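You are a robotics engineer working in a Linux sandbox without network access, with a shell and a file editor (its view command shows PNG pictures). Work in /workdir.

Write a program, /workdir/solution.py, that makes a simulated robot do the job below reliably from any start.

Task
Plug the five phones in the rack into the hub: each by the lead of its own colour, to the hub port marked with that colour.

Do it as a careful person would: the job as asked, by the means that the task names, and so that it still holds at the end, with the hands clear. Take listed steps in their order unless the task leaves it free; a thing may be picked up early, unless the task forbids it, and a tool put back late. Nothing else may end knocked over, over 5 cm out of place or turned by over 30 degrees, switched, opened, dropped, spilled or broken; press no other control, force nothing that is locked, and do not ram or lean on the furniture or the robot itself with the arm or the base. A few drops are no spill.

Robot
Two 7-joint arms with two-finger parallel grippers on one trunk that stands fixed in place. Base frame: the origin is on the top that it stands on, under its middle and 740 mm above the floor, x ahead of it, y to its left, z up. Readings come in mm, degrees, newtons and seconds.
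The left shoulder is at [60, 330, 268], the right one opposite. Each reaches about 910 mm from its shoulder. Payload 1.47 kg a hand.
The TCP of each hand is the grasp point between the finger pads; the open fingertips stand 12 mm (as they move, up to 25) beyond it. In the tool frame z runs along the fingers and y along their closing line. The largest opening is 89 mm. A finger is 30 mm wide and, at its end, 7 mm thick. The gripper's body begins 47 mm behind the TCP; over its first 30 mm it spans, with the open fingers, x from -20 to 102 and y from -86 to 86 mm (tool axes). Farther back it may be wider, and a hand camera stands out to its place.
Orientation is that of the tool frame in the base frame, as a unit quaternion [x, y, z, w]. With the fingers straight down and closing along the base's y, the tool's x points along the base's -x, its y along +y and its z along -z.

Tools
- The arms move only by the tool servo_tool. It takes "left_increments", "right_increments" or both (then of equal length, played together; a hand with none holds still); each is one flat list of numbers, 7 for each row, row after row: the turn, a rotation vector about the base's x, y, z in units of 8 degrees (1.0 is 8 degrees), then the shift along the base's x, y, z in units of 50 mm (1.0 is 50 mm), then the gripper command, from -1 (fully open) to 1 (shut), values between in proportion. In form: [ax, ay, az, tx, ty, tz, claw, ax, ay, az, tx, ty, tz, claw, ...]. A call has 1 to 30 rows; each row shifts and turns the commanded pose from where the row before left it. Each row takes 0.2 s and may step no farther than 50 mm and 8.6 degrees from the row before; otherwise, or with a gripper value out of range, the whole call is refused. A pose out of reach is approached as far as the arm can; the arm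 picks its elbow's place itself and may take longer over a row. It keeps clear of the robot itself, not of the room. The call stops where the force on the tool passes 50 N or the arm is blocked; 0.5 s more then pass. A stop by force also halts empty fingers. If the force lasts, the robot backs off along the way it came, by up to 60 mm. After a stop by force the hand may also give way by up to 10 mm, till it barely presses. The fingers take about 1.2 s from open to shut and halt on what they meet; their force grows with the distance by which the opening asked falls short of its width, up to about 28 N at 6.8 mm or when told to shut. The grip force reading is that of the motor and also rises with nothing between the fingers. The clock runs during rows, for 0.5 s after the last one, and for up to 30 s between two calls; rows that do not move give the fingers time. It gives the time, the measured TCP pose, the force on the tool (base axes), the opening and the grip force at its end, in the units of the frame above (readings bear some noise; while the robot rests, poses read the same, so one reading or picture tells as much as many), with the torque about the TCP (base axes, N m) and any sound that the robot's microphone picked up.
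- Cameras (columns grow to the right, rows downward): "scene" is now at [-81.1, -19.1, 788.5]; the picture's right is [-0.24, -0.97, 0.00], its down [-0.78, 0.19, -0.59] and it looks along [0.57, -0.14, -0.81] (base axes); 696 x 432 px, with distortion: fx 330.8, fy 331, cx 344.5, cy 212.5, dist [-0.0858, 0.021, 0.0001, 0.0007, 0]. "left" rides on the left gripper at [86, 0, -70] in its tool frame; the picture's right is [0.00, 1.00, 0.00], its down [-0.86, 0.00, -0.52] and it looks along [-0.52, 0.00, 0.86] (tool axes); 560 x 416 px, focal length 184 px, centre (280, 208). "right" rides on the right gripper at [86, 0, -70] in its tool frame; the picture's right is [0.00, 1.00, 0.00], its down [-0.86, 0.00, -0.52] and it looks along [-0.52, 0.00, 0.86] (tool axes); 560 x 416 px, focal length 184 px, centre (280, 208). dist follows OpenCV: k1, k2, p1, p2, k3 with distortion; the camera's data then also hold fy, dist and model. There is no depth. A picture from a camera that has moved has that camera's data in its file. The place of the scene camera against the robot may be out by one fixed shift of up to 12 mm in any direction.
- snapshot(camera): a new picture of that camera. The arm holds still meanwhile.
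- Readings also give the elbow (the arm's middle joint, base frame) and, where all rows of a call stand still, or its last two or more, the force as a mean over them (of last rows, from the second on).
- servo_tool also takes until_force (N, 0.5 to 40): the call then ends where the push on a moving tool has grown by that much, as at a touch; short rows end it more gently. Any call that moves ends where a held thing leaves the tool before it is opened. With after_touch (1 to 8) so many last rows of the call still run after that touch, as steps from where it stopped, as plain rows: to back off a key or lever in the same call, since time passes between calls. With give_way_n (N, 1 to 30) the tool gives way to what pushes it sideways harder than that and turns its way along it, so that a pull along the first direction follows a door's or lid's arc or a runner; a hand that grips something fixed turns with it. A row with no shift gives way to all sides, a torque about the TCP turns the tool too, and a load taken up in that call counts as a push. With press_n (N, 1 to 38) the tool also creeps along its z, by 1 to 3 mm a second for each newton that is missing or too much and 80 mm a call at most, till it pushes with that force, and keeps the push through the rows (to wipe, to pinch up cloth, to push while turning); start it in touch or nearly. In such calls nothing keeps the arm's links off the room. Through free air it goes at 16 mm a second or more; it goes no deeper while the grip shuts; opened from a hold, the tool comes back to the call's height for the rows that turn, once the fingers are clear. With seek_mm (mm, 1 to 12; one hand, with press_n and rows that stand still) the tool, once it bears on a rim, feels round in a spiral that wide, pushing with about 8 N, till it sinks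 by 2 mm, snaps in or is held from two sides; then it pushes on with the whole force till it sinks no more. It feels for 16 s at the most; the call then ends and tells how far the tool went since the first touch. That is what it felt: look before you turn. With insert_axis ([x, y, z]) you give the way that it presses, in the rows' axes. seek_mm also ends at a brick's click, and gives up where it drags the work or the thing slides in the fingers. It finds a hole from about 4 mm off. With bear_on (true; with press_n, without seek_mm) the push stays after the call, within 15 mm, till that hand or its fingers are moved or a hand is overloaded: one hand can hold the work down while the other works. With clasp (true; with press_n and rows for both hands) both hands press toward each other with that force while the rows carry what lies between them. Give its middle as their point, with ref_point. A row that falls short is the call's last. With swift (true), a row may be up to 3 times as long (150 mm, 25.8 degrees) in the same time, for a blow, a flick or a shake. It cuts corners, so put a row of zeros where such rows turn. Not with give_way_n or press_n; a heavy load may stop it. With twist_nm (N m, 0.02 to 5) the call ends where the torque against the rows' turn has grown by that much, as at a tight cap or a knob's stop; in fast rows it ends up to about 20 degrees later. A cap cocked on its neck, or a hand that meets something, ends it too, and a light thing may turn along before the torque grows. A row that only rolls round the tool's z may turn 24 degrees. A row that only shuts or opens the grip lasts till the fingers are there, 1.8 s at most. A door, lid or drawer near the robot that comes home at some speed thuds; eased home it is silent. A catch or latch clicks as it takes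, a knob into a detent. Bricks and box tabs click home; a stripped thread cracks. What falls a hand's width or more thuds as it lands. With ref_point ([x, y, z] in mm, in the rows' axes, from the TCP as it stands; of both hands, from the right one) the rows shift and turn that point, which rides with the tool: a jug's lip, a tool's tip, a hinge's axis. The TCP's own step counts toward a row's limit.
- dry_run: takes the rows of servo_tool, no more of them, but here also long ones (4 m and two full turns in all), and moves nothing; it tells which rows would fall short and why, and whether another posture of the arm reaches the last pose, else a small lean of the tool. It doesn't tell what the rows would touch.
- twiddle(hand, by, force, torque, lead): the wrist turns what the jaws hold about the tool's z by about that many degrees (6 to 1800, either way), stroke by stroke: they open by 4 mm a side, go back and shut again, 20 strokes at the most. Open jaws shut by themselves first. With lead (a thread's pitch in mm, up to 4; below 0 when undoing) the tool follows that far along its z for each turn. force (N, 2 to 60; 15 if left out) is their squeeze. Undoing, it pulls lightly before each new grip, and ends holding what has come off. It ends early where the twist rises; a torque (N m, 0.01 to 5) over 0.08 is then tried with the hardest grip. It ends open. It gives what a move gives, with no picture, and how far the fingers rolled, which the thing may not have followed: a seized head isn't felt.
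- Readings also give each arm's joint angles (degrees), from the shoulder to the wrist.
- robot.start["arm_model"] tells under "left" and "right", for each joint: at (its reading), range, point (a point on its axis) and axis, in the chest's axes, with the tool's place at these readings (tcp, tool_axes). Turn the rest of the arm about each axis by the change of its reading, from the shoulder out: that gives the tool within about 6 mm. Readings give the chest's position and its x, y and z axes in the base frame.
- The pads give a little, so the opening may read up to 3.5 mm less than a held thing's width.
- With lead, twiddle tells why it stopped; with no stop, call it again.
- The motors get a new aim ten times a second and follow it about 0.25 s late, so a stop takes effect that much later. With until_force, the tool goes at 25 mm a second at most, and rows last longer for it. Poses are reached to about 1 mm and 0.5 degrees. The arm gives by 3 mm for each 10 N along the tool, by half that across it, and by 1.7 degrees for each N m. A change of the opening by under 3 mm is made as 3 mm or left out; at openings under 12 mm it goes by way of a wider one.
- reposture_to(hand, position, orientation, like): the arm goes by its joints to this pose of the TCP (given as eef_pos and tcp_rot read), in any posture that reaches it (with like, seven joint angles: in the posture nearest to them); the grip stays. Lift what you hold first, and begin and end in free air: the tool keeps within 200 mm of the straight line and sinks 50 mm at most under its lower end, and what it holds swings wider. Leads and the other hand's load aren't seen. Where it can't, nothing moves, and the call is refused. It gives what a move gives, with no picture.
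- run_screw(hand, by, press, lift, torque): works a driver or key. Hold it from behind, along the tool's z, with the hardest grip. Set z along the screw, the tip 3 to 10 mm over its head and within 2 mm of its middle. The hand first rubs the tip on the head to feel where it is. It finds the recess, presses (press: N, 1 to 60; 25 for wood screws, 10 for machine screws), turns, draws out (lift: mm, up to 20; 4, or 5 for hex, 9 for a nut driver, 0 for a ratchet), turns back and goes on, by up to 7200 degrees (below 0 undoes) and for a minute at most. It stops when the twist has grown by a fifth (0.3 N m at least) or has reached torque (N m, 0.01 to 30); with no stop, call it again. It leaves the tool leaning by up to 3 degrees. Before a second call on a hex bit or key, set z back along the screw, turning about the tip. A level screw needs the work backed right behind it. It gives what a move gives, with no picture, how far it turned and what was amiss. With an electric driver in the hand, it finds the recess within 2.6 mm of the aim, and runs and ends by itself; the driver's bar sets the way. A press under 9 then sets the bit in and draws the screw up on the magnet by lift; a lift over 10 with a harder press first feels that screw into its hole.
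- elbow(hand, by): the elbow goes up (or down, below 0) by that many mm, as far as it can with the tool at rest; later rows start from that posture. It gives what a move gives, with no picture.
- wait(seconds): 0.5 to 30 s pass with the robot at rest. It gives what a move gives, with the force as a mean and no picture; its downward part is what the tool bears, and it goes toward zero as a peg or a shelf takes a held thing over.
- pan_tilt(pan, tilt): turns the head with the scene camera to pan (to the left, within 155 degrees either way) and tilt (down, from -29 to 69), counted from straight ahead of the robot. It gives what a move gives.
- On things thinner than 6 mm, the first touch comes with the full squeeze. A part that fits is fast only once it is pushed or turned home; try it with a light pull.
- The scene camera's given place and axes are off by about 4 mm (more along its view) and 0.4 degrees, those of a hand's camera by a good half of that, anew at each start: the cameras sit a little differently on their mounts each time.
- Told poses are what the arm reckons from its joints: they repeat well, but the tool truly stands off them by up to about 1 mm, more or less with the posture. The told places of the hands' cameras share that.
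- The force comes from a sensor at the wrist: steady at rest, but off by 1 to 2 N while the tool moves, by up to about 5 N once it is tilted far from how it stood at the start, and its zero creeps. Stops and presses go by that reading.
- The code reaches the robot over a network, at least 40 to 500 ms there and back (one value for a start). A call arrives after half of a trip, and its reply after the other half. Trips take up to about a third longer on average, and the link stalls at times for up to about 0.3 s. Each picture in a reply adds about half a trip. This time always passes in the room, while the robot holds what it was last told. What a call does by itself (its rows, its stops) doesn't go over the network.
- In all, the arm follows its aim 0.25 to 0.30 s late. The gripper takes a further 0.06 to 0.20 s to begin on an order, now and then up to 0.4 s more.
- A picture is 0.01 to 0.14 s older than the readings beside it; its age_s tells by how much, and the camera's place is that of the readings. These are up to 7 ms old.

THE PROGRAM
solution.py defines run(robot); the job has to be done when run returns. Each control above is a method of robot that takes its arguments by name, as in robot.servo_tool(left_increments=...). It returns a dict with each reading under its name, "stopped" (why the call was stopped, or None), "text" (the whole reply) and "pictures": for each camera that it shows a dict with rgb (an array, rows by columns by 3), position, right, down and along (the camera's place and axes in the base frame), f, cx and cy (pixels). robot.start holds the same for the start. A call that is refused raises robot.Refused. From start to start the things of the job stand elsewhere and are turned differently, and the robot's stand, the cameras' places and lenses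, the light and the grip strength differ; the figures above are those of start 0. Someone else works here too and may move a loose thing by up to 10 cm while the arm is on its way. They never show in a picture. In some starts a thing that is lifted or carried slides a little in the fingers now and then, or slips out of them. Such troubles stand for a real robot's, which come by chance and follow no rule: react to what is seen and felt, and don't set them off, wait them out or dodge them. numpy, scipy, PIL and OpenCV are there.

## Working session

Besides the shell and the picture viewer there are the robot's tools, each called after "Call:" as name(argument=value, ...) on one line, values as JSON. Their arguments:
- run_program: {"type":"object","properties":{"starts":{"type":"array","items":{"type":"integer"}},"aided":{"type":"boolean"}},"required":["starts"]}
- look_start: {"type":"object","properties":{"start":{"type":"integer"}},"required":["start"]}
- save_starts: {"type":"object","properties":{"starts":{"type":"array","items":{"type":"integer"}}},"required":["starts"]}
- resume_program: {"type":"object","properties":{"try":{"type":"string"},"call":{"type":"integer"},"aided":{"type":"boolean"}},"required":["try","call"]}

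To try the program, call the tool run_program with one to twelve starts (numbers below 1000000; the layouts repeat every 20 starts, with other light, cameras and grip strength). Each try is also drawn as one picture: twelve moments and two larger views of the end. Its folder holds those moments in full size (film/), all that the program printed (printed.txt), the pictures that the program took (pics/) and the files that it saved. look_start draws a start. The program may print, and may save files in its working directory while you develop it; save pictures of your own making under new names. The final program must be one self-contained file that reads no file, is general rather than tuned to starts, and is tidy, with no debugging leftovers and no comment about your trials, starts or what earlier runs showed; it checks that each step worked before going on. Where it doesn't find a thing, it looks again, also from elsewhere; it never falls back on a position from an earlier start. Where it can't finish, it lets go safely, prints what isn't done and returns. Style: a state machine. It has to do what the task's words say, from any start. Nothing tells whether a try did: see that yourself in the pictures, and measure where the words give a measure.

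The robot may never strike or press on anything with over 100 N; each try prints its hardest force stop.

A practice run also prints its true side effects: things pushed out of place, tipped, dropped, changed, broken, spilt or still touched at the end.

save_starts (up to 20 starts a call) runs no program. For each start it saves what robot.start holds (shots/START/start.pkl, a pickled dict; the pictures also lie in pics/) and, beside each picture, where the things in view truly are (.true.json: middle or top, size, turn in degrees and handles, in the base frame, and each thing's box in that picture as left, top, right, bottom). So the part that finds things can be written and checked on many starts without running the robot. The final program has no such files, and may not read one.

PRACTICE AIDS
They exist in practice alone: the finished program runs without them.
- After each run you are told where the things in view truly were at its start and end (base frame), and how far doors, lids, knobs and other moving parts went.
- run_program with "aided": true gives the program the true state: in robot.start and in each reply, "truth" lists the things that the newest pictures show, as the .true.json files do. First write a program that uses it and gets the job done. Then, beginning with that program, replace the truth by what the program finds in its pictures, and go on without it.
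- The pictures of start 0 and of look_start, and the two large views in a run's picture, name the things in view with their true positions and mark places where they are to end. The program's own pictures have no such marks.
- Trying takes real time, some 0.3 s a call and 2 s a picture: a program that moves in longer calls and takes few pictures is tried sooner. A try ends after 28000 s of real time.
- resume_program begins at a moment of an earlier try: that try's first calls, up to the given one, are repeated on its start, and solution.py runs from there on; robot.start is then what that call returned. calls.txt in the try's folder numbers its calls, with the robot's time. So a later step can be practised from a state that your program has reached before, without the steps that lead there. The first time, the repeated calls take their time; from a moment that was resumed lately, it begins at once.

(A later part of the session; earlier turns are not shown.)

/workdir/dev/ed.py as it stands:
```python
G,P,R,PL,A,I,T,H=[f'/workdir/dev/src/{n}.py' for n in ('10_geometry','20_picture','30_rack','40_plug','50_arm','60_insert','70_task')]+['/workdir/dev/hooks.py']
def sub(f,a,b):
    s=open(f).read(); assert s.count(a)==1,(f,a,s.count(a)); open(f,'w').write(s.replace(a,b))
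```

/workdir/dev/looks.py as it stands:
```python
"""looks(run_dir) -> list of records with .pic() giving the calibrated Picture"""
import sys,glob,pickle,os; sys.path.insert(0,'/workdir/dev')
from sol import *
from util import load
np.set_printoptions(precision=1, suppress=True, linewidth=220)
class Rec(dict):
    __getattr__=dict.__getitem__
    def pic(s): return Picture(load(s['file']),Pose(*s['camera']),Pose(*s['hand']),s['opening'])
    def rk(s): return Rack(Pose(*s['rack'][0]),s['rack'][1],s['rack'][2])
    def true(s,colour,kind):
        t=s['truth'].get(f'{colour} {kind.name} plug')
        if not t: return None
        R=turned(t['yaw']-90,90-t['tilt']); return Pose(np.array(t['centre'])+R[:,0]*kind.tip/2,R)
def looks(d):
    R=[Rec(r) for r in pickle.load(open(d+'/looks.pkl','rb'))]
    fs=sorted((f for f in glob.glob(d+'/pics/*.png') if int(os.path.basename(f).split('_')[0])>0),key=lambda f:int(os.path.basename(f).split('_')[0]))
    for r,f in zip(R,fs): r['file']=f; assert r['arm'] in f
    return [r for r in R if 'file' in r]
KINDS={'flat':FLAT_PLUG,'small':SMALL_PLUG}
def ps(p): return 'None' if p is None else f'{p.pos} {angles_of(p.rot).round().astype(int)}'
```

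Call:
run_program(starts=[0,1,2,4,6,7,8,9,10,11,12,13], aided=true)

```text
start 0: the program ran to its end; ended at 588 s after 456 calls; force stops 0; side effects: none; picture: runs/014_start0/film.png
truly, at the start (base frame, mm): green lead middle [516.0, -419.0, 7.0]; green flat plug middle [374.0, -432.0, 9.0], turned 96.0 degrees; green small plug middle [657.0, -405.0, 9.0], turned -85.0 degrees; red lead middle [501.0, -382.0, 7.0]; red flat plug middle [644.0, -368.0, 9.0], turned -85.0 degrees; red small plug middle [360.0, -395.0, 9.0], turned 95.0 degrees; purple lead middle [508.0, -343.0, 7.0]; purple flat plug middle [365.0, -357.0, 9.0], turned 96.0 degrees; purple small plug middle [649.0, -330.0, 9.0], turned -85.0 degrees; blue lead middle [492.0, -306.0, 7.0]; blue flat plug middle [634.0, -293.0, 9.0], turned -85.0 degrees; blue small plug middle [351.0, -320.0, 9.0], turned 95.0 degrees; yellow lead middle [498.0, -268.0, 7.0]; yellow flat plug middle [355.0, -281.0, 9.0], turned 96.0 degrees; yellow small plug middle [639.0, -254.0, 9.0], turned -85.0 degrees; flashing hub middle [334.0, 61.0, 86.0], turned 95.0 degrees
truly, at the end (base frame, mm): green lead middle [478.0, 139.0, 54.0]; green flat plug middle [367.0, 168.0, 88.0], turned 97.0 degrees; green small plug middle [458.0, 69.0, 48.0], turned 84.0 degrees; red lead middle [483.0, -21.0, 57.0]; red flat plug middle [380.0, 12.0, 88.0], turned 95.0 degrees; red small plug middle [471.0, -105.0, 49.0], turned 95.0 degrees; purple lead middle [468.0, 165.0, 56.0]; purple flat plug middle [371.0, 116.0, 88.0], turned 93.0 degrees; purple small plug middle [442.0, 246.0, 49.0], turned 96.0 degrees; blue lead middle [470.0, 99.0, 42.0]; blue flat plug middle [376.0, 63.0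, 88.0], turned 92.0 degrees; blue small plug middle [449.0, 159.0, 49.0], turned 95.0 degrees; yellow lead middle [480.0, 6.0, 47.0]; yellow flat plug middle [384.0, -39.0, 88.0], turned 95.0 degrees; yellow small plug middle [464.0, -17.0, 49.0], turned 94.0 degrees; blue staff t-shirt middle [127.0, 552.0, 44.0], its own corners (two of the hem, then the upper outer ends) [[135.0, 458.0, 3.0], [108.0, 562.0, 2.0], [256.0, 471.0, 12.0], [68.0, 483.0, 1.0]], the middle of its top edge [159.0, 662.0, 4.0], 12% lying open
All five phones are plugged into the hub.
real 1253 cpu 28 sim 588
calls 456 probes 11

start 1: the program ran to its end; ended at 302 s after 181 calls; force stops 0; side effects: fr lead blue c is still touched; picture: runs/014_start1/film.png
truly, at the start (base frame, mm): green lead middle [473.0, -380.0, 7.0]; green flat plug middle [329.0, -384.0, 9.0], turned 92.0 degrees; green small plug middle [614.0, -376.0, 9.0], turned -88.0 degrees; red lead middle [460.0, -342.0, 7.0]; red flat plug middle [603.0, -338.0, 9.0], turned -88.0 degrees; red small plug middle [319.0, -346.0, 9.0], turned 92.0 degrees; purple lead middle [470.0, -304.0, 7.0]; purple flat plug middle [326.0, -308.0, 9.0], turned 92.0 degrees; purple small plug middle [611.0, -300.0, 9.0], turned -88.0 degrees; blue lead middle [456.0, -266.0, 7.0]; blue flat plug middle [599.0, -262.0, 9.0], turned -88.0 degrees; blue small plug middle [314.0, -270.0, 9.0], turned 92.0 degrees; yellow lead middle [465.0, -228.0, 7.0]; yellow flat plug middle [321.0, -232.0, 9.0], turned 92.0 degrees; yellow small plug middle [606.0, -224.0, 9.0], turned -88.0 degrees; cased phone middle [371.0, -58.0, 49.0], turned 80.0 degrees
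truly, at the end (base frame, mm): green lead middle [473.0, -380.0, 7.0]; green flat plug middle [329.0, -384.0, 9.0], turned 92.0 degrees; green small plug middle [614.0, -376.0, 9.0], turned -88.0 degrees; red lead middle [460.0, -342.0, 7.0]; red flat plug middle [603.0, -338.0, 9.0], turned -88.0 degrees; red small plug middle [319.0, -346.0, 9.0], turned 92.0 degrees; purple lead middle [470.0, -302.0, 7.0]; purple flat plug middle [326.0, -308.0, 9.0], turned 92.0 degrees; purple small plug middle [612.0, -299.0, 9.0], turned -93.0 degrees; blue lead middle [511.0, 165.0, 38.0]; blue flat plug middle [405.0, 114.0, 88.0], turned 81.0 degrees; blue small plug middle [597.0, 267.0, 7.0], turned -117.0 degrees; yellow lead middle [465.0, -228.0, 7.0]; yellow flat plug middle [321.0, -232.0, 9.0], turned 92.0 degrees; yellow small plug middle [606.0, -224.0, 9.0], turned -88.0 degrees; cased phone middle [434.0, 288.0, 49.0], turned 80.0 degrees
Setback in INSPECT: the blue plug is not where it was seen
aborted
real 507 cpu 20 sim 301
calls 181 probes 4

start 2: the program ran to its end; ended at 589 s after 455 calls; force stops 0; side effects: none; picture: runs/014_start2/film.png
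truly, at the start (base frame, mm): green lead middle [439.0, -373.0, 7.0]; green flat plug middle [296.0, -363.0, 9.0], turned 86.0 degrees; green small plug middle [580.0, -384.0, 9.0], turned -94.0 degrees; red lead middle [430.0, -335.0, 7.0]; red flat plug middle [573.0, -345.0, 9.0], turned -94.0 degrees; red small plug middle [289.0, -324.0, 9.0], turned 86.0 degrees; purple lead middle [444.0, -298.0, 7.0]; purple flat plug middle [301.0, -287.0, 9.0], turned 86.0 degrees; purple small plug middle [585.0, -308.0, 9.0], turned -94.0 degrees; blue lead middle [434.0, -259.0, 7.0]; blue flat plug middle [577.0, -269.0, 9.0], turned -94.0 degrees; blue small plug middle [293.0, -248.0, 9.0], turned 86.0 degrees; yellow lead middle [447.0, -222.0, 7.0]; yellow flat plug middle [304.0, -211.0, 9.0], turned 86.0 degrees; yellow small plug middle [588.0, -232.0, 9.0], turned -94.0 degrees; cased phone middle [362.0, -52.0, 49.0], turned 83.0 degrees
truly, at the end (base frame, mm): green lead middle [500.0, 179.0, 54.0]; green flat plug middle [398.0, 226.0, 88.0], turned 84.0 degrees; green small plug middle [466.0, 113.0, 49.0], turned 83.0 degrees; red lead middle [473.0, 18.0, 56.0]; red flat plug middle [379.0, 71.0, 88.0], turned 83.0 degrees; red small plug middle [444.0, -62.0, 49.0], turned 83.0 degrees; purple lead middle [496.0, 203.0, 56.0]; purple flat plug middle [391.0, 174.0, 88.0], turned 80.0 degrees; purple small plug middle [487.0, 288.0, 49.0], turned 84.0 degrees; blue lead middle [493.0, 135.0, 56.0]; blue flat plug middle [385.0, 122.0, 88.0], turned 82.0 degrees; blue small plug middle [476.0, 201.0, 49.0], turned 84.0 degrees; yellow lead middle [476.0, 45.0, 47.0]; yellow flat plug middle [372.0, 20.0, 88.0], turned 85.0 degrees; yellow small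 plug middle [455.0, 25.0, 49.0], turned 83.0 degrees; cased phone middle [403.0, 298.0, 49.0], turned 83.0 degrees
All five phones are plugged into the hub.
real 1239 cpu 28 sim 588
calls 455 probes 11

start 4: the program ran to its end; ended at 463 s after 315 calls; force stops 0; side effects: fr lead green c is still touched; picture: runs/014_start4/film.png
truly, at the start (base frame, mm): green lead middle [439.0, -352.0, 7.0]; green flat plug middle [296.0, -355.0, 9.0], turned 91.0 degrees; green small plug middle [580.0, -348.0, 9.0], turned -89.0 degrees; red lead middle [426.0, -314.0, 7.0]; red flat plug middle [570.0, -310.0, 9.0], turned -89.0 degrees; red small plug middle [285.0, -317.0, 9.0], turned 91.0 degrees; purple lead middle [436.0, -276.0, 7.0]; purple flat plug middle [293.0, -279.0, 9.0], turned 91.0 degrees; purple small plug middle [577.0, -272.0, 9.0], turned -89.0 degrees; blue lead middle [422.0, -238.0, 7.0]; blue flat plug middle [566.0, -234.0, 9.0], turned -89.0 degrees; blue small plug middle [281.0, -241.0, 9.0], turned 91.0 degrees; yellow lead middle [432.0, -200.0, 7.0]; yellow flat plug middle [288.0, -203.0, 9.0], turned 91.0 degrees; yellow small plug middle [573.0, -196.0, 9.0], turned -89.0 degrees; flashing hub middle [376.0, 128.0, 86.0], turned 105.0 degrees
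truly, at the end (base frame, mm): green lead middle [504.0, 198.0, 44.0]; green flat plug middle [390.0, 239.0, 88.0], turned 105.0 degrees; green small plug middle [590.0, 98.0, 7.0], turned -168.0 degrees; red lead middle [426.0, -314.0, 7.0]; purple lead middle [487.0, 254.0, 55.0]; purple flat plug middle [403.0, 188.0, 88.0], turned 104.0 degrees; purple small plug middle [449.0, 330.0, 49.0], turned 106.0 degrees; blue lead middle [510.0, 188.0, 43.0]; blue flat plug middle [417.0, 138.0, 88.0], turned 102.0 degrees; blue small plug middle [472.0, 244.0, 49.0], turned 105.0 degrees; yellow lead middle [432.0, -200.0, 7.0]; yellow flat plug middle [288.0, -203.0, 9.0], turned 92.0 degrees; yellow small plug middle [573.0, -196.0, 9.0], turned -89.0 degrees; cased phone middle [437.0, 53.0, 49.0], turned 105.0 degrees; cased phone middle [414.0, 138.0, 49.0], turned 105.0 degrees; flashing rack middle [415.0, 138.0, 38.0], turned 105.0 degrees
Setback in AIM: the right arm was held up
aborted
real 875 cpu 22 sim 462
calls 315 probes 5

start 6: the program ran to its end; ended at 633 s after 446 calls; force stops 0; side effects: none; picture: runs/014_start6/film.png
truly, at the start (base frame, mm): green lead middle [468.0, -418.0, 7.0]; green flat plug middle [325.0, -409.0, 9.0], turned 87.0 degrees; green small plug middle [610.0, -427.0, 9.0], turned -94.0 degrees; red lead middle [459.0, -379.0, 7.0]; red flat plug middle [602.0, -388.0, 9.0], turned -94.0 degrees; red small plug middle [318.0, -371.0, 9.0], turned 86.0 degrees; purple lead middle [473.0, -342.0, 7.0]; purple flat plug middle [329.0, -333.0, 9.0], turned 87.0 degrees; purple small plug middle [613.0, -351.0, 9.0], turned -94.0 degrees; blue lead middle [462.0, -303.0, 7.0]; blue flat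 plug middle [605.0, -312.0, 9.0], turned -94.0 degrees; blue small plug middle [321.0, -295.0, 9.0], turned 86.0 degrees; yellow lead middle [474.0, -266.0, 7.0]; yellow flat plug middle [331.0, -257.0, 9.0], turned 87.0 degrees; yellow small plug middle [615.0, -275.0, 9.0], turned -94.0 degrees; flashing hub middle [365.0, 60.0, 86.0], turned 88.0 degrees
truly, at the end (base frame, mm): green lead middle [516.0, 124.0, 54.0]; green flat plug middle [409.0, 163.0, 88.0], turned 90.0 degrees; green small plug middle [490.0, 56.0, 48.0], turned 84.0 degrees; red lead middle [503.0, -37.0, 57.0]; red flat plug middle [405.0, 7.0, 88.0], turned 87.0 degrees; red small plug middle [482.0, -119.0, 49.0], turned 89.0 degrees; purple lead middle [508.0, 149.0, 56.0]; purple flat plug middle [408.0, 111.0, 88.0], turned 87.0 degrees; purple small plug middle [492.0, 233.0, 49.0], turned 89.0 degrees; blue lead middle [513.0, 81.0, 55.0]; blue flat plug middle [406.0, 59.0, 88.0], turned 86.0 degrees; blue small plug middle [490.0, 145.0, 49.0], turned 89.0 degrees; yellow lead middle [504.0, -10.0, 47.0]; yellow flat plug middle [403.0, -44.0, 88.0], turned 91.0 degrees; yellow small plug middle [485.0, -31.0, 49.0], turned 88.0 degrees; blue staff t-shirt middle [127.0, 552.0, 44.0], its own corners (two of the hem, then the upper outer ends) [[135.0, 458.0, 3.0], [108.0, 562.0, 2.0], [256.0, 471.0, 12.0], [68.0, 483.0, 1.0]], the middle of its top edge [159.0, 662.0, 4.0], 12% lying open
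All five phones are plugged into the hub.
real 1323 cpu 28 sim 632
calls 446 probes 10

start 7: the program ran to its end; ended at 831 s after 521 calls; force stops 0; side effects: none; picture: runs/014_start7/film.png
truly, at the start (base frame, mm): green lead middle [464.0, -453.0, 7.0]; green flat plug middle [321.0, -449.0, 9.0], turned 88.0 degrees; green small plug middle [606.0, -457.0, 9.0], turned -92.0 degrees; red lead middle [454.0, -415.0, 7.0]; red flat plug middle [597.0, -419.0, 9.0], turned -92.0 degrees; red small plug middle [312.0, -410.0, 9.0], turned 88.0 degrees; purple lead middle [466.0, -377.0, 7.0]; purple flat plug middle [322.0, -373.0, 9.0], turned 88.0 degrees; purple small plug middle [607.0, -381.0, 9.0], turned -92.0 degrees; blue lead middle [454.0, -338.0, 7.0]; blue flat plug middle [597.0, -343.0, 9.0], turned -92.0 degrees; blue small plug middle [313.0, -334.0, 9.0], turned 88.0 degrees; yellow lead middle [465.0, -301.0, 7.0]; yellow flat plug middle [321.0, -297.0, 9.0], turned 88.0 degrees; yellow small plug middle [606.0, -305.0, 9.0], turned -92.0 degrees; flashing hub middle [357.0, 27.0, 86.0], turned 88.0 degrees
truly, at the end (base frame, mm): green lead middle [508.0, 86.0, 54.0]; green flat plug middle [402.0, 130.0, 88.0], turned 88.0 degrees; green small plug middle [481.0, 20.0, 48.0], turned 76.0 degrees; red lead middle [495.0, -71.0, 56.0]; red flat plug middle [397.0, -26.0, 88.0], turned 89.0 degrees; red small plug middle [474.0, -153.0, 49.0], turned 88.0 degrees; purple lead middle [501.0, 115.0, 56.0]; purple flat plug middle [400.0, 77.0, 88.0], turned 86.0 degrees; purple small plug middle [485.0, 199.0, 49.0], turned 88.0 degrees; blue lead middle [496.0, 49.0, 41.0]; blue flat plug middle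 [399.0, 25.0, 88.0], turned 85.0 degrees; blue small plug middle [483.0, 111.0, 49.0], turned 88.0 degrees; yellow lead middle [496.0, -44.0, 46.0]; yellow flat plug middle [396.0, -78.0, 88.0], turned 90.0 degrees; yellow small plug middle [477.0, -65.0, 49.0], turned 88.0 degrees; blue staff t-shirt middle [77.0, 502.0, 44.0], its own corners (two of the hem, then the upper outer ends) [[85.0, 408.0, 3.0], [58.0, 512.0, 2.0], [206.0, 421.0, 12.0], [18.0, 433.0, 1.0]], the middle of its top edge [109.0, 612.0, 4.0], 12% lying open
Not plugged in: the green lead to its phone
real 1584 cpu 31 sim 831
calls 521 probes 14

start 8: the program ran to its end; ended at 588 s after 448 calls; force stops 0; side effects: none; picture: runs/014_start8/film.png
truly, at the start (base frame, mm): green lead middle [507.0, -421.0, 7.0]; green flat plug middle [364.0, -418.0, 9.0], turned 89.0 degrees; green small plug middle [648.0, -424.0, 9.0], turned -91.0 degrees; red lead middle [496.0, -382.0, 7.0]; red flat plug middle [639.0, -385.0, 9.0], turned -91.0 degrees; red small plug middle [355.0, -380.0, 9.0], turned 89.0 degrees; purple lead middle [508.0, -345.0, 7.0]; purple flat plug middle [364.0, -342.0, 9.0], turned 89.0 degrees; purple small plug middle [649.0, -348.0, 9.0], turned -91.0 degrees; blue lead middle [496.0, -306.0, 7.0]; blue flat plug middle [639.0, -309.0, 9.0], turned -91.0 degrees; blue small plug middle [354.0, -304.0, 9.0], turned 89.0 degrees; yellow lead middle [506.0, -269.0, 7.0]; yellow flat plug middle [363.0, -266.0, 9.0], turned 89.0 degrees; yellow small plug middle [648.0, -272.0, 9.0], turned -91.0 degrees; flashing hub middle [404.0, 90.0, 86.0], turned 88.0 degrees
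truly, at the end (base frame, mm): green lead middle [555.0, 154.0, 54.0]; green flat plug middle [449.0, 193.0, 88.0], turned 91.0 degrees; green small plug middle [526.0, 85.0, 49.0], turned 88.0 degrees; red lead middle [542.0, -8.0, 56.0]; red flat plug middle [443.0, 36.0, 88.0], turned 89.0 degrees; red small plug middle [521.0, -90.0, 49.0], turned 89.0 degrees; purple lead middle [548.0, 178.0, 56.0]; purple flat plug middle [447.0, 140.0, 88.0], turned 86.0 degrees; purple small plug middle [532.0, 262.0, 49.0], turned 89.0 degrees; blue lead middle [552.0, 111.0, 55.0]; blue flat plug middle [445.0, 88.0, 88.0], turned 87.0 degrees; blue small plug middle [529.0, 174.0, 49.0], turned 88.0 degrees; yellow lead middle [542.0, 19.0, 47.0]; yellow flat plug middle [442.0, -16.0, 88.0], turned 89.0 degrees; yellow small plug middle [523.0, -3.0, 49.0], turned 88.0 degrees; blue staff t-shirt middle [127.0, 552.0, 44.0], its own corners (two of the hem, then the upper outer ends) [[135.0, 458.0, 3.0], [108.0, 562.0, 2.0], [256.0, 471.0, 12.0], [68.0, 483.0, 1.0]], the middle of its top edge [159.0, 662.0, 4.0], 12% lying open
All five phones are plugged into the hub.
real 1224 cpu 27 sim 587
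calls 448 probes 10

start 9: the program ran to its end; ended at 420 s after 305 calls; force stops 0; side effects: fr lead green c is still touched; fr lead green is still touched; picture: runs/014_start9/film.png
truly, at the start (base frame, mm): green lead middle [461.0, -372.0, 7.0]; green flat plug middle [318.0, -364.0, 9.0], turned 87.0 degrees; green small plug middle [603.0, -379.0, 9.0], turned -93.0 degrees; red lead middle [451.0, -333.0, 7.0]; red flat plug middle [595.0, -340.0, 9.0], turned -93.0 degrees; red small plug middle [310.0, -326.0, 9.0], turned 87.0 degrees; purple lead middle [465.0, -296.0, 7.0]; purple flat plug middle [321.0, -288.0, 9.0], turned 87.0 degrees; purple small plug middle [605.0, -303.0, 9.0], turned -93.0 degrees; blue lead middle [454.0, -257.0, 7.0]; blue flat plug middle [597.0, -264.0, 9.0], turned -93.0 degrees; blue small plug middle [312.0, -250.0, 9.0], turned 87.0 degrees; yellow lead middle [465.0, -220.0, 7.0]; yellow flat plug middle [322.0, -212.0, 9.0], turned 87.0 degrees; yellow small plug middle [606.0, -227.0, 9.0], turned -93.0 degrees; cased phone middle [380.0, -60.0, 49.0], turned 80.0 degrees
truly, at the end (base frame, mm): green lead middle [526.0, 160.0, 182.0]; green flat plug middle [428.0, 216.0, 89.0], turned 80.0 degrees; green small plug middle [585.0, 84.0, 251.0], turned -108.0 degrees; red lead middle [451.0, -333.0, 7.0]; red small plug middle [310.0, -326.0, 9.0], turned 87.0 degrees; purple lead middle [523.0, 189.0, 56.0]; purple flat plug middle [419.0, 164.0, 88.0], turned 79.0 degrees; purple small plug middle [520.0, 274.0, 49.0], turned 82.0 degrees; blue lead middle [518.0, 122.0, 45.0]; blue flat plug middle [410.0, 113.0, 88.0], turned 79.0 degrees; blue small plug middle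 [506.0, 187.0, 49.0], turned 85.0 degrees; yellow lead middle [465.0, -220.0, 7.0]; yellow flat plug middle [322.0, -212.0, 9.0], turned 88.0 degrees; yellow small plug middle [606.0, -227.0, 9.0], turned -93.0 degrees; cased phone middle [408.0, 114.0, 49.0], turned 80.0 degrees; flashing hub middle [368.0, 120.0, 86.0], turned 80.0 degrees
Setback in RELEASE: the right arm was held up
Setback in PUT_DOWN: the right arm was held up
Setback in PUT_DOWN: the right arm was held up
aborted
real 795 cpu 21 sim 419
calls 305 probes 5

start 10: the program ran to its end; ended at 802 s after 583 calls; force stops 0; side effects: none; picture: runs/014_start10/film.png
truly, at the start (base frame, mm): green lead middle [513.0, -352.0, 7.0]; green flat plug middle [370.0, -354.0, 9.0], turned 91.0 degrees; green small plug middle [655.0, -349.0, 9.0], turned -89.0 degrees; red lead middle [501.0, -314.0, 7.0]; red flat plug middle [644.0, -312.0, 9.0], turned -89.0 degrees; red small plug middle [359.0, -316.0, 9.0], turned 91.0 degrees; purple lead middle [511.0, -276.0, 7.0]; purple flat plug middle [368.0, -278.0, 9.0], turned 91.0 degrees; purple small plug middle [652.0, -274.0, 9.0], turned -89.0 degrees; blue lead middle [498.0, -238.0, 7.0]; blue flat plug middle [641.0, -236.0, 9.0], turned -89.0 degrees; blue small plug middle [356.0, -240.0, 9.0], turned 91.0 degrees; yellow lead middle [507.0, -200.0, 7.0]; yellow flat plug middle [363.0, -202.0, 9.0], turned 91.0 degrees; yellow small plug middle [648.0, -198.0, 9.0], turned -89.0 degrees; flashing hub middle [343.0, 134.0, 86.0], turned 94.0 degrees
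truly, at the end (base frame, mm): green lead middle [487.0, 220.0, 55.0]; green flat plug middle [377.0, 241.0, 88.0], turned 95.0 degrees; green small plug middle [467.0, 145.0, 50.0], turned 107.0 degrees; red lead middle [491.0, 50.0, 56.0]; red flat plug middle [389.0, 85.0, 88.0], turned 92.0 degrees; red small plug middle [477.0, -33.0, 49.0], turned 95.0 degrees; purple lead middle [477.0, 237.0, 56.0]; purple flat plug middle [381.0, 188.0, 88.0], turned 92.0 degrees; purple small plug middle [453.0, 318.0, 49.0], turned 95.0 degrees; blue lead middle [479.0, 165.0, 41.0]; blue flat plug middle [385.0, 136.0, 88.0], turned 91.0 degrees; blue small plug middle [459.0, 231.0, 48.0], turned 94.0 degrees; yellow lead middle [488.0, 78.0, 47.0]; yellow flat plug middle [391.0, 33.0, 88.0], turned 95.0 degrees; yellow small plug middle [471.0, 54.0, 49.0], turned 94.0 degrees; cased phone middle [369.0, 312.0, 49.0], turned 94.0 degrees
All five phones are plugged into the hub.
real 1803 cpu 30 sim 801
calls 583 probes 22

start 11: the program ran to its end; ended at 819 s after 467 calls; force stops 0; side effects: none; picture: runs/014_start11/film.png
truly, at the start (base frame, mm): green lead middle [480.0, -412.0, 7.0]; green flat plug middle [337.0, -401.0, 9.0], turned 85.0 degrees; green small plug middle [621.0, -424.0, 9.0], turned -95.0 degrees; red lead middle [471.0, -373.0, 7.0]; red flat plug middle [614.0, -385.0, 9.0], turned -95.0 degrees; red small plug middle [330.0, -362.0, 9.0], turned 85.0 degrees; purple lead middle [486.0, -336.0, 7.0]; purple flat plug middle [342.0, -325.0, 9.0], turned 85.0 degrees; purple small plug middle [626.0, -348.0, 9.0], turned -95.0 degrees; blue lead middle [476.0, -297.0, 7.0]; blue flat plug middle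 [619.0, -309.0, 9.0], turned -95.0 degrees; blue small plug middle [335.0, -286.0, 9.0], turned 85.0 degrees; yellow lead middle [489.0, -260.0, 7.0]; yellow flat plug middle [346.0, -249.0, 9.0], turned 85.0 degrees; yellow small plug middle [629.0, -272.0, 9.0], turned -95.0 degrees; flashing hub middle [345.0, 58.0, 86.0], turned 102.0 degrees
truly, at the end (base frame, mm): green lead middle [478.0, 152.0, 54.0]; green flat plug middle [365.0, 169.0, 88.0], turned 104.0 degrees; green small plug middle [467.0, 81.0, 48.0], turned 89.0 degrees; red lead middle [503.0, -6.0, 56.0]; red flat plug middle [398.0, 15.0, 88.0], turned 100.0 degrees; red small plug middle [501.0, -90.0, 49.0], turned 102.0 degrees; purple lead middle [465.0, 178.0, 56.0]; purple flat plug middle [376.0, 117.0, 88.0], turned 99.0 degrees; purple small plug middle [430.0, 255.0, 49.0], turned 102.0 degrees; blue lead middle [476.0, 112.0, 42.0]; blue flat plug middle [386.0, 66.0, 88.0], turned 99.0 degrees; blue small plug middle [448.0, 169.0, 49.0], turned 102.0 degrees; yellow lead middle [496.0, 21.0, 46.0]; yellow flat plug middle [407.0, -35.0, 88.0], turned 102.0 degrees; yellow small plug middle [483.0, -4.0, 49.0], turned 102.0 degrees; blue staff t-shirt middle [127.0, 552.0, 44.0], its own corners (two of the hem, then the upper outer ends) [[135.0, 458.0, 3.0], [108.0, 562.0, 2.0], [256.0, 471.0, 12.0], [68.0, 483.0, 1.0]], the middle of its top edge [159.0, 662.0, 4.0], 12% lying open
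Not plugged in: the green lead to its phone
real 1507 cpu 31 sim 819
calls 467 probes 10

start 12: the program ran to its end; ended at 708 s after 510 calls; force stops 0; side effects: none; picture: runs/014_start12/film.png
truly, at the start (base frame, mm): green lead middle [436.0, -375.0, 7.0]; green flat plug middle [293.0, -375.0, 9.0], turned 90.0 degrees; green small plug middle [577.0, -375.0, 9.0], turned -90.0 degrees; red lead middle [424.0, -337.0, 7.0]; red flat plug middle [568.0, -337.0, 9.0], turned -90.0 degrees; red small plug middle [283.0, -336.0, 9.0], turned 90.0 degrees; purple lead middle [435.0, -299.0, 7.0]; purple flat plug middle [292.0, -299.0, 9.0], turned 90.0 degrees; purple small plug middle [577.0, -299.0, 9.0], turned -90.0 degrees; blue lead middle [423.0, -261.0, 7.0]; blue flat plug middle [566.0, -261.0, 9.0], turned -90.0 degrees; blue small plug middle [281.0, -260.0, 9.0], turned 90.0 degrees; yellow lead middle [433.0, -223.0, 7.0]; yellow flat plug middle [289.0, -222.0, 9.0], turned 90.0 degrees; yellow small plug middle [574.0, -223.0, 9.0], turned -90.0 degrees; cased phone middle [426.0, -86.0, 49.0], turned 94.0 degrees
truly, at the end (base frame, mm): green lead middle [519.0, 161.0, 54.0]; green flat plug middle [409.0, 194.0, 88.0], turned 94.0 degrees; green small plug middle [499.0, 93.0, 48.0], turned 81.0 degrees; red lead middle [521.0, 4.0, 56.0]; red flat plug middle [419.0, 38.0, 88.0], turned 94.0 degrees; red small plug middle [508.0, -81.0, 49.0], turned 94.0 degrees; purple lead middle [509.0, 189.0, 56.0]; purple flat plug middle [412.0, 141.0, 88.0], turned 93.0 degrees; purple small plug middle [485.0, 271.0, 49.0], turned 94.0 degrees; blue lead middle [513.0, 123.0, 41.0]; blue flat plug middle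 [416.0, 89.0, 88.0], turned 93.0 degrees; blue small plug middle [491.0, 183.0, 49.0], turned 94.0 degrees; yellow lead middle [518.0, 33.0, 52.0]; yellow flat plug middle [422.0, -14.0, 88.0], turned 94.0 degrees; yellow small plug middle [503.0, 7.0, 49.0], turned 94.0 degrees; cased phone middle [402.0, 265.0, 49.0], turned 94.0 degrees
Setback in RELEASE: the plug did not stay in
Not plugged in: the green lead to its phone
real 1479 cpu 32 sim 707
calls 510 probes 15

start 13: the program ran to its end; ended at 634 s after 485 calls; force stops 0; side effects: none; picture: runs/014_start13/film.png
truly, at the start (base frame, mm): green lead middle [430.0, -377.0, 7.0]; green flat plug middle [287.0, -375.0, 9.0], turned 89.0 degrees; green small plug middle [572.0, -379.0, 9.0], turned -91.0 degrees; red lead middle [419.0, -339.0, 7.0]; red flat plug middle [563.0, -341.0, 9.0], turned -91.0 degrees; red small plug middle [278.0, -337.0, 9.0], turned 89.0 degrees; purple lead middle [431.0, -301.0, 7.0]; purple flat plug middle [287.0, -299.0, 9.0], turned 89.0 degrees; purple small plug middle [572.0, -303.0, 9.0], turned -91.0 degrees; blue lead middle [418.0, -263.0, 7.0]; blue flat plug middle [562.0, -265.0, 9.0], turned -91.0 degrees; blue small plug middle [277.0, -261.0, 9.0], turned 89.0 degrees; yellow lead middle [429.0, -225.0, 7.0]; yellow flat plug middle [285.0, -223.0, 9.0], turned 89.0 degrees; yellow small plug middle [570.0, -227.0, 9.0], turned -91.0 degrees; flashing hub middle [364.0, 122.0, 86.0], turned 95.0 degrees
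truly, at the end (base frame, mm): green lead middle [507.0, 203.0, 54.0]; green flat plug middle [396.0, 229.0, 88.0], turned 96.0 degrees; green small plug middle [487.0, 131.0, 49.0], turned 92.0 degrees; red lead middle [513.0, 40.0, 56.0]; red flat plug middle [410.0, 73.0, 88.0], turned 96.0 degrees; red small plug middle [501.0, -44.0, 49.0], turned 95.0 degrees; purple lead middle [497.0, 226.0, 56.0]; purple flat plug middle [401.0, 177.0, 88.0], turned 93.0 degrees; purple small plug middle [471.0, 307.0, 49.0], turned 95.0 degrees; blue lead middle [509.0, 160.0, 55.0]; blue flat plug middle [405.0, 125.0, 88.0], turned 94.0 degrees; blue small plug middle [479.0, 220.0, 49.0], turned 95.0 degrees; yellow lead middle [510.0, 68.0, 47.0]; yellow flat plug middle [414.0, 22.0, 88.0], turned 97.0 degrees; yellow small plug middle [495.0, 44.0, 49.0], turned 95.0 degrees; cased phone middle [388.0, 300.0, 49.0], turned 95.0 degrees
Setback in RELEASE: the right arm was held up
All five phones are plugged into the hub.
real 1307 cpu 28 sim 634
calls 485 probes 13
```

```bash
cd /workdir
for s in 0 2 6 7 8 10 11 12 13; do echo "== $s"; awk '/FIND green small/{p=1} /FIND yellow flat/{p=0} p' runs/014_start$s/log.txt | grep -E "inhand|held|socket|probe|seated|STOP|HEARD|PRINT" | cut -c1-210; grep "seated? green small" runs/014_start$s/log.txt | tail -1 | cut -c1-200; done
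```

```text
== 0
[249 341s]    inhand [ -8.5   0.  -18.8] [ 0 11  0] 0.12 true [ -7.8   0.3 -19.8] [0 9 0] 12.4
[249 341s]    held [ -8.5   0.  -19.9] [0 8 0] 12.4 True z 45.3
[252 348s]    inhand [ -8.6   0.2 -19.3] [0 8 0] 0.17 true [ -8.8   0.1 -20.2] [0 8 0] 12.4
[252 348s]    socket None [array([0.8, 0.8]), array([-0.2,  0.5]), None, None]
[265 360s]    probe [0. 0.] False touch [ 1.5 -1.4  1.1] end [-1.9 -5.   2.2] F 2.0:2 1.5:5 1.5:6 1.1:8 -1.7:8 -1.8:11 -1.7:13 -1.7:15 -1.8:18 -1.9:21 -1.9:23
[283 374s]    probe [0. 0.] True touch [-1.8 -0.6 -0.5] end [-7.1 -1.4  0.6] F 0.5:-0 -0.9:1 -1.8:3 -2.7:5 -3.2:7 -3.6:10 -4.3:11 -4.9:12 -5.7:13 -6.2:15 -6.4:17 -6.6:19 -7.1:22
[287 379s]    seated? green small True [ 0.7 -2.2  0. ] 0.08 true [ 0.2 -1.5 -1.2]
[452 579s]    seated? green small True [ 2.8 -3.4  0. ] 0.18 true [ 1.6 -2.8 -1.2]
== 2
[264 343s]    inhand [ -8.1  -0.2 -19.4] [ 0 10  0] 0.11 true [ -7.5   0.1 -19.6] [0 8 0] 12.5
[264 343s]    held [ -8.1  -0.  -19.8] [0 9 0] 12.5 True z 46.1
[267 350s]    inhand [ -8.2   0.1 -19.1] [0 7 0] 0.21 true [ -7.7   0.2 -19.3] [0 8 0] 12.5
[267 350s]    socket None [array([-2. , -0.5]), array([-0.8, -0.5]), None, None]
[285 366s]    probe [0. 0.] True touch [-0.1 -0.5  0.1] end [-6.9 -1.   0.7] F 0.9:1 -0.1:3 -0.7:4 -1.1:5 -1.5:7 -1.6:9 -2.5:10 -2.6:12 -2.8:15 -3.4:16 -5.5:15 -5.6:17 -6.9:18
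[289 370s]    seated? green small True [ 0.5 -0.9  0. ] 0.18 true [ 1.1 -0.   0. ]
[451 579s]    seated? green small True [-0.3 -0.7  0. ] 0.24 true [ 1.3  0.6 -0.1]
== 6
[255 375s]    inhand [ -8.7  -0.3 -19.7] [0 9 0] 0.11 true [ -7.9  -0.7 -19.8] [0 7 0] 12.4
[255 375s]    held [ -8.7   0.  -20. ] [0 8 0] 12.4 True z 45.2
[258 382s]    inhand [ -9.1   0.1 -17.1] [ 0 20  0] 0.29 true [ -7.9  -1.  -19.6] [0 7 0] 12.4
[258 382s]    socket None [array([2.2, 1.2]), array([0.8, 1. ]), None, None]
[274 399s]    probe [0. 0.] True touch [-3.  -0.2 -0.1] end [-9.5 -1.4  0.6] F -0.1:0 -1.7:2 -3.0:3 -3.3:5 -3.7:7 -4.2:9 -4.9:10 -5.4:12 -6.1:14 -7.5:14 -7.8:16 -9.5:17
[278 405s]    seated? green small True [ 0.2 -2.1  0. ] 0.16 true [ 1.3 -1.8 -1.3]
[442 622s]    seated? green small True [ 2.3 -1.9  0. ] 0.21 true [ 3.  -0.9 -1.1]
== 7
[297 474s]    inhand [ -8.8  -0.6 -19.5] [ 0 10  0] 0.14 true [ -8.8  -0.8 -20.2] [-1  8  0] 12.5
[297 474s]    held [ -8.8   0.  -20. ] [0 7 0] 12.5 True z 45.7
[300 482s]    inhand [ -9.2  -0.6 -17.1] [ 0 20  0] 0.31 true [ -8.3   0.7 -19.3] [0 8 0] 12.5
[300 482s]    socket None [array([0.8, 0. ]), array([0., 0.]), None, None]
[317 503s]    probe [0. 0.] False touch [ 1.8 -0.7 -0.5] end [-2.5 -2.8  0.5] F 1.8:3 1.2:5 -1.4:5 -1.7:7 -1.8:10 -1.9:12 -2.0:14 -2.1:17 -2.2:19 -2.3:22 -2.4:24 -2.5:27
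[333 520s]    probe [0.2 0.2] True touch [-2.8  0.   0.6] end [-8.2 -0.4  0.7] F 1.3:0 -0.5:1 -1.5:2 -2.8:4 -3.1:5 -3.7:7 -4.6:9 -5.4:10 -6.2:12 -6.4:14 -8.2:13
[337 526s]    seated? green small True [ 0.6 -2.6  0. ] 0.12 true [ 1.  -2.  -1.2]
[503 793s]    seated? yellow flat True [ 1. -0.  0.] 0.10 true [ 2.6  0.7 -0. ]
[503 793s]    seated? yellow small True [-0.1 -0.7  0. ] 0.14 true [ 1.7 -0.1 -0.1]
[503 793s]    seated? red small True [-0.5 -0.8  0. ] 0.04 true [ 1.3 -0.1 -0. ]
[505 796s]    seated? blue flat True [ 0.5 -1.6  0. ] 0.09 true [ 1.7 -0.8  0. ]
[505 796s]    seated? purple flat True [-0.3 -1.2  0. ] 0.08 true [ 1.3 -0.7  0. ]
[505 796s]    seated? green small False [ 2.3 -4.4  0. ] 0.21 true [ 2.2 -4.  -1.2]
[505 796s]    seated? red flat True [-0.6 -0.4  0. ] 0.06 true [1.1 0.6 0. ]
[508 804s]    seated? blue small True [ 0.2 -1.4  0. ] 0.26 true [ 1.1 -0.3 -0.1]
[508 804s]    seated? purple small True [-0.7 -0.8  0. ] 0.04 true [ 0.3 -0.3 -0.1]
[508 804s]    seated? green flat True [-0.6 -1.1  0. ] 0.07 true [1.1 0.  0. ]
[515 817s]    seated? yellow flat True [0.9 0.  0. ] 0.09 true [2.6 0.6 0. ]
[515 817s]    seated? yellow small True [-0.3 -0.7  0. ] 0.15 true [ 1.7 -0.3 -0.1]
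[515 817s]    seated? red small True [-0.7 -0.7  0. ] 0.04 true [ 1.1 -0.3  0. ]
[517 820s]    seated? blue flat True [ 0.4 -1.7  0. ] 0.10 true [ 2.1 -0.8  0. ]
[517 820s]    seated? purple flat True [-0.4 -1.1  0. ] 0.08 true [ 1.7 -0.7  0. ]
[517 820s]    seated? green small False [ 2.7 -4.3  0. ] 0.21 true [ 2.6 -4.  -1.2]
[517 820s]    seated? red flat True [-0.6 -0.5  0. ] 0.05 true [1.5 0.5 0. ]
[520 828s]    seated? blue small True [ 0.9 -1.1  0. ] 0.26 true [ 0.9 -0.4 -0.1]
[520 828s]    seated? purple small True [-0.6 -0.3  0. ] 0.04 true [-0.2 -0.4 -0.1]
[520 828s]    seated? green flat True [-0.8 -0.8  0. ] 0.07 true [ 0.8 -0.3  0. ]
[521 831s]   PRINT Not plugged in: the green lead to its phone
[521 831s]   PRINT real 1584 cpu 31 sim 831
[521 831s]   PRINT calls 521 probes 14
[517 820s]    seated? green small False [ 2.7 -4.3  0. ] 0.21 true [ 2.6 -4.  -1.2]
== 8
[255 348s]    inhand [ -8.   -0.2 -19.3] [ 0 10  0] 0.15 true [ -8.2   0.1 -20.1] [0 8 0] 12.4
[255 348s]    held [ -8.    0.  -19.6] [ 0 10  0] 12.4 True z 45.6
[258 355s]    inhand [ -8.1   0.1 -19. ] [0 7 0] 0.41 true [ -7.6  -0.3 -20. ] [0 8 0] 12.4
[258 355s]    socket None [array([-0.2, -0.2]), array([0.2, 0. ]), None, None]
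[275 370s]    probe [0. 0.] True touch [-1.7  0.3  0.1] end [-8.2 -0.2  0.8] F 0.2:1 -0.7:2 -1.7:5 -2.4:7 -2.6:9 -3.2:10 -3.3:12 -3.6:14 -4.0:17 -6.3:15 -6.3:18 -8.2:17
[279 374s]    seated? green small True [-0.7 -0.1  0. ] 0.16 true [-0.2 -0.5 -0.1]
[444 577s]    seated? green small True [-0.  -0.9  0. ] 0.22 true [ 0.6 -0.9 -0.1]
== 10
[254 373s]    held [ -8.5  -0.  -20.3] [0 6 0] 14.3 False z 25.2
[276 411s]    inhand [ -8.6  -0.9 -18.6] [ 0 10  0] 0.13 true [ -8.3   0.3 -19.8] [1 9 0] 12.5
[276 411s]    held [ -8.6  -0.  -19.8] [0 9 0] 12.5 True z 45.4
[279 418s]    inhand [ -8.9  -0.8 -17.9] [ 0 12  0] 0.34 true [ -9.2   0.1 -19.1] [1 9 0] 12.7
[279 418s]    socket None [array([2.8, 1.2]), array([-1.5,  0.5]), None, None]
[292 432s]    probe [0. 0.] False touch [2.6 0.1 1.2] end [-1.  -0.3  2.3] F 2.6:3 -0.2:3 -0.3:5 -0.3:7 -0.4:10 -0.6:12 -0.7:15 -0.8:17 -0.9:19 -0.9:21 -1.0:23
[309 450s]    probe [ 0.  -0.2] False touch [-0.6 -0.3 -0.6] end [-1.2 -1.1  0.7] F 1.5:0 -0.2:0 -0.6:3 -0.5:6 -0.6:8 -0.6:12 -0.7:14 -0.8:16 -0.8:19 -0.9:20 -1.1:23 -1.2:25
[318 459s]    probe [ 0.8 -0.2] False touch [-0.9 -0.2  0.3] end [-1.  -0.8  1.1] F -0.8:1 -0.9:5 -1.0:7 -0.9:11 -1.0:13
[327 468s]    probe [ 1.  -0.2] False touch [-0.7  0.7 -0.1] end [-0.7  0.5  0.5] F -0.7:2 -0.7:5 -0.8:7 -0.7:11
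[337 478s]    probe [ 0.2 -1.5] False touch [-0.8 -0.3 -1. ] end [-1.1 -0.8 -0.4] F -0.7:2 -0.8:5 -0.9:8 -0.9:9 -1.1:13
[353 494s]    probe [-1.5  0.2] True touch [-0.8 -2.   0. ] end [-7.2 -3.2  0.6] F -0.8:3 -1.6:5 -1.7:6 -2.1:8 -3.1:10 -3.2:12 -4.5:12 -5.2:14 -5.3:16 -5.6:18 -7.2:18
[357 499s]    seated? green small True [ 0.9 -0.3  0. ] 0.12 true [1.  0.3 1.2]
[579 792s]    seated? green small True [2.  2.5 0. ] 0.19 true [2.3 2.5 1.2]
== 11
[257 457s]    inhand [ -8.8  -1.  -18.8] [ 0 10  0] 0.15 true [ -8.2  -0.4 -19.3] [1 8 0] 12.5
[257 457s]    held [ -8.8  -0.  -20. ] [0 7 0] 12.5 True z 44.8
[260 465s]    inhand [ -9.   -0.4 -18.5] [0 7 0] 0.47 true [ -7.9   0.7 -19. ] [1 8 0] 12.9
[260 465s]    socket None [array([-0.5, -0.2]), array([-0.2, -0.2]), None, None]
[273 482s]    probe [0. 0.] True touch [-1.9 -0.2 -0.3] end [-6.8 -0.1  0.2] F 0.0:1 -0.5:2 -1.9:4 -2.2:5 -2.7:8 -3.3:11 -3.8:13 -4.0:14 -5.7:14 -6.8:15
[277 488s]    seated? green small True [ 1.  -1.7  0. ] 0.08 true [ 2.1 -0.8 -1.2]
[449 780s]    seated? yellow flat True [ 0.3 -0.9  0. ] 0.14 true [2.6 0.2 0. ]
[449 780s]    seated? yellow small True [ 0.3 -1.1  0. ] 0.19 true [ 1.8 -0.8 -0.1]
[449 780s]    seated? red small True [ 0.  -1.2  0. ] 0.04 true [ 2.1 -0.6 -0.1]
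[451 782s]    seated? blue flat True [-0.3 -1.2  0. ] 0.08 true [ 1.8 -0.1  0. ]
[451 782s]    seated? purple flat True [ 0.5 -1.2  0. ] 0.11 true [ 2.2 -0.1  0. ]
[451 782s]    seated? green small False [ 2.4 -3.7  0. ] 0.21 true [ 2.5 -2.1 -1.2]
[451 782s]    seated? red flat True [ 1.6 -1.3  0. ] 0.06 true [ 3.3 -0.4  0. ]
[454 790s]    seated? blue small True [-0.7 -0.1  0. ] 0.23 true [ 0.3  0.6 -0.1]
[454 790s]    seated? purple small True [-1.8  0.3  0. ] 0.06 true [-0.8  0.5 -0.1]
[454 790s]    seated? green flat True [-1.   0.1  0. ] 0.11 true [0.3 0.9 0. ]
[461 805s]    seated? yellow flat True [-0.1 -0.6  0. ] 0.14 true [2.1 0.4 0. ]
[461 805s]    seated? yellow small True [ 0.1 -0.8  0. ] 0.20 true [ 1.3 -0.5 -0.1]
[461 805s]    seated? red small True [-0.1 -0.9  0. ] 0.04 true [ 1.6 -0.4 -0.1]
[463 808s]    seated? blue flat True [-0.4 -1.2  0. ] 0.09 true [1.7 0.1 0. ]
[463 808s]    seated? purple flat True [ 0.4 -1.2  0. ] 0.10 true [2.1 0.1 0. ]
[463 808s]    seated? green small False [ 2.1 -3.7  0. ] 0.20 true [ 2.5 -1.9 -1.2]
[463 808s]    seated? red flat True [ 1.7 -1.3  0. ] 0.07 true [ 3.3 -0.2  0. ]
[466 816s]    seated? blue small True [ 0.3 -0.   0. ] 0.23 true [ 1.2  2.  -0.1]
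[466 816s]    seated? purple small True [-0.7  0.5  0. ] 0.07 true [ 0.3  1.8 -0.1]
[466 816s]    seated? green flat True [-0.5  0.5  0. ] 0.11 true [1.3 2.3 0. ]
[467 819s]   PRINT Not plugged in: the green lead to its phone
[467 819s]   PRINT real 1507 cpu 31 sim 819
[467 819s]   PRINT calls 467 probes 10
[463 808s]    seated? green small False [ 2.1 -3.7  0. ] 0.20 true [ 2.5 -1.9 -1.2]
== 12
[257 368s]    inhand [ -8.4  -0.7 -18.9] [ 0 10  0] 0.16 true [ -8.5  -0.8 -20. ] [0 8 0] 12.4
[257 368s]    held [ -8.4  -0.  -19.5] [ 0 10  0] 12.4 True z 45.5
[260 375s]    inhand [ -9.1  -0.5 -15.7] [ 0 26  0] 0.23 true [ -8.5   0.6 -19.7] [1 8 0] 12.4
[260 375s]    socket None [array([2.8, 2. ]), array([-1.5,  0.8]), None, None]
[274 389s]    probe [0. 0.] True touch [ 3.1 -2.5  0.2] end [-5.4 -2.9  0.4] F 3.1:5 2.9:6 -0.6:5 -0.7:9 -0.8:10 -0.8:14 -1.0:16 -1.1:19 -1.1:19 -4.9:17 -5.4:19
[278 394s]    seated? green small False [ 1.9 -4.2  0. ] 0.09 true [ 2.4 -2.8 -1.3]
[278 394s]   PRINT Setback in RELEASE: the plug did not stay in
[492 674s]    seated? yellow flat True [ 0.2 -1.1  0. ] 0.15 true [ 0.3 -0.3  0. ]
[492 674s]    seated? yellow small True [ 0.2 -0.8  0. ] 0.07 true [ 1.1 -1.2 -0.2]
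[492 674s]    seated? red small True [-0.5 -1.1  0. ] 0.05 true [-0.3 -1.3 -0.1]
[494 676s]    seated? blue flat True [-0.5 -1.   0. ] 0.12 true [ 1.  -0.7 -0.1]
[494 676s]    seated? purple flat True [-0.2 -0.4  0. ] 0.10 true [ 0.8 -0.5  0. ]
[494 676s]    seated? green small False [ 1.9 -3.9  0. ] 0.19 true [ 2.5 -3.4 -1.2]
[494 676s]    seated? red flat True [-1.  -1.1  0. ] 0.09 true [0.4 0.3 0. ]
[497 683s]    seated? blue small True [ 0.9 -0.8  0. ] 0.25 true [ 0.5  0.1 -0.1]
[497 683s]    seated? purple small True [-0.9 -0.2  0. ] 0.05 true [-0.1  0.3 -0.1]
[497 683s]    seated? green flat True [-0.9 -0.7  0. ] 0.06 true [0.8 0.  0. ]
[504 694s]    seated? yellow flat True [ 0.1 -1.1  0. ] 0.15 true [ 0.7 -0.6  0. ]
[504 694s]    seated? yellow small True [ 0.5 -0.7  0. ] 0.07 true [ 1.4 -1.2 -0.2]
[504 694s]    seated? red small True [-0.1 -1.   0. ] 0.05 true [ 0.4 -1.4 -0.1]
[506 697s]    seated? blue flat True [-0.6 -1.   0. ] 0.12 true [ 0.9 -0.9 -0.1]
[506 697s]    seated? purple flat True [-0.3 -0.3  0. ] 0.10 true [ 0.5 -0.7  0. ]
[506 697s]    seated? green small False [ 2.  -3.6  0. ] 0.19 true [ 2.4 -3.3 -1.2]
[506 697s]    seated? red flat True [-0.7 -1.1  0. ] 0.08 true [0.3 0.1 0. ]
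[509 704s]    seated? blue small True [ 1.1 -0.6  0. ] 0.26 true [ 0.4  0.7 -0.1]
[509 704s]    seated? purple small True [-0.3  0.3  0. ] 0.04 true [-0.2  1.  -0.1]
[509 704s]    seated? green flat True [-0.8 -0.4  0. ] 0.07 true [0.8 0.7 0. ]
[510 708s]   PRINT Not plugged in: the green lead to its phone
[510 708s]   PRINT real 1479 cpu 32 sim 707
[510 708s]   PRINT calls 510 probes 15
[506 697s]    seated? green small False [ 2.  -3.6  0. ] 0.19 true [ 2.4 -3.3 -1.2]
== 13
[285 385s]    inhand [ -8.9  -0.6 -19.4] [ 0 11  0] 0.15 true [ -7.7  -0.2 -20.9] [0 9 0] 12.5
[285 385s]    held [ -8.9  -0.  -19.5] [ 0 10  0] 12.5 True z 46.4
[288 392s]    inhand [ -9.4  -0.5 -16.4] [ 0 27  0] 0.27 true [ -9.9   0.2 -20.9] [0 9 0] 12.8
[288 392s]    socket None [array([0., 1.]), array([-1.5,  0.8]), None, None]
[299 402s]    probe [0. 0.] True touch [-1.2 -0.7  0.7] end [-5.5 -1.5  1. ] F 0.5:0 -0.5:2 -1.2:3 -1.6:6 -2.6:7 -3.0:9 -5.0:8 -5.5:9
[303 407s]    seated? green small True [ 1.2 -1.7  0. ] 0.12 true [ 1.2 -1.1 -0.1]
[481 626s]    seated? green small True [ 1.  -1.6  0. ] 0.18 true [ 0.7 -1.2 -0.1]
```

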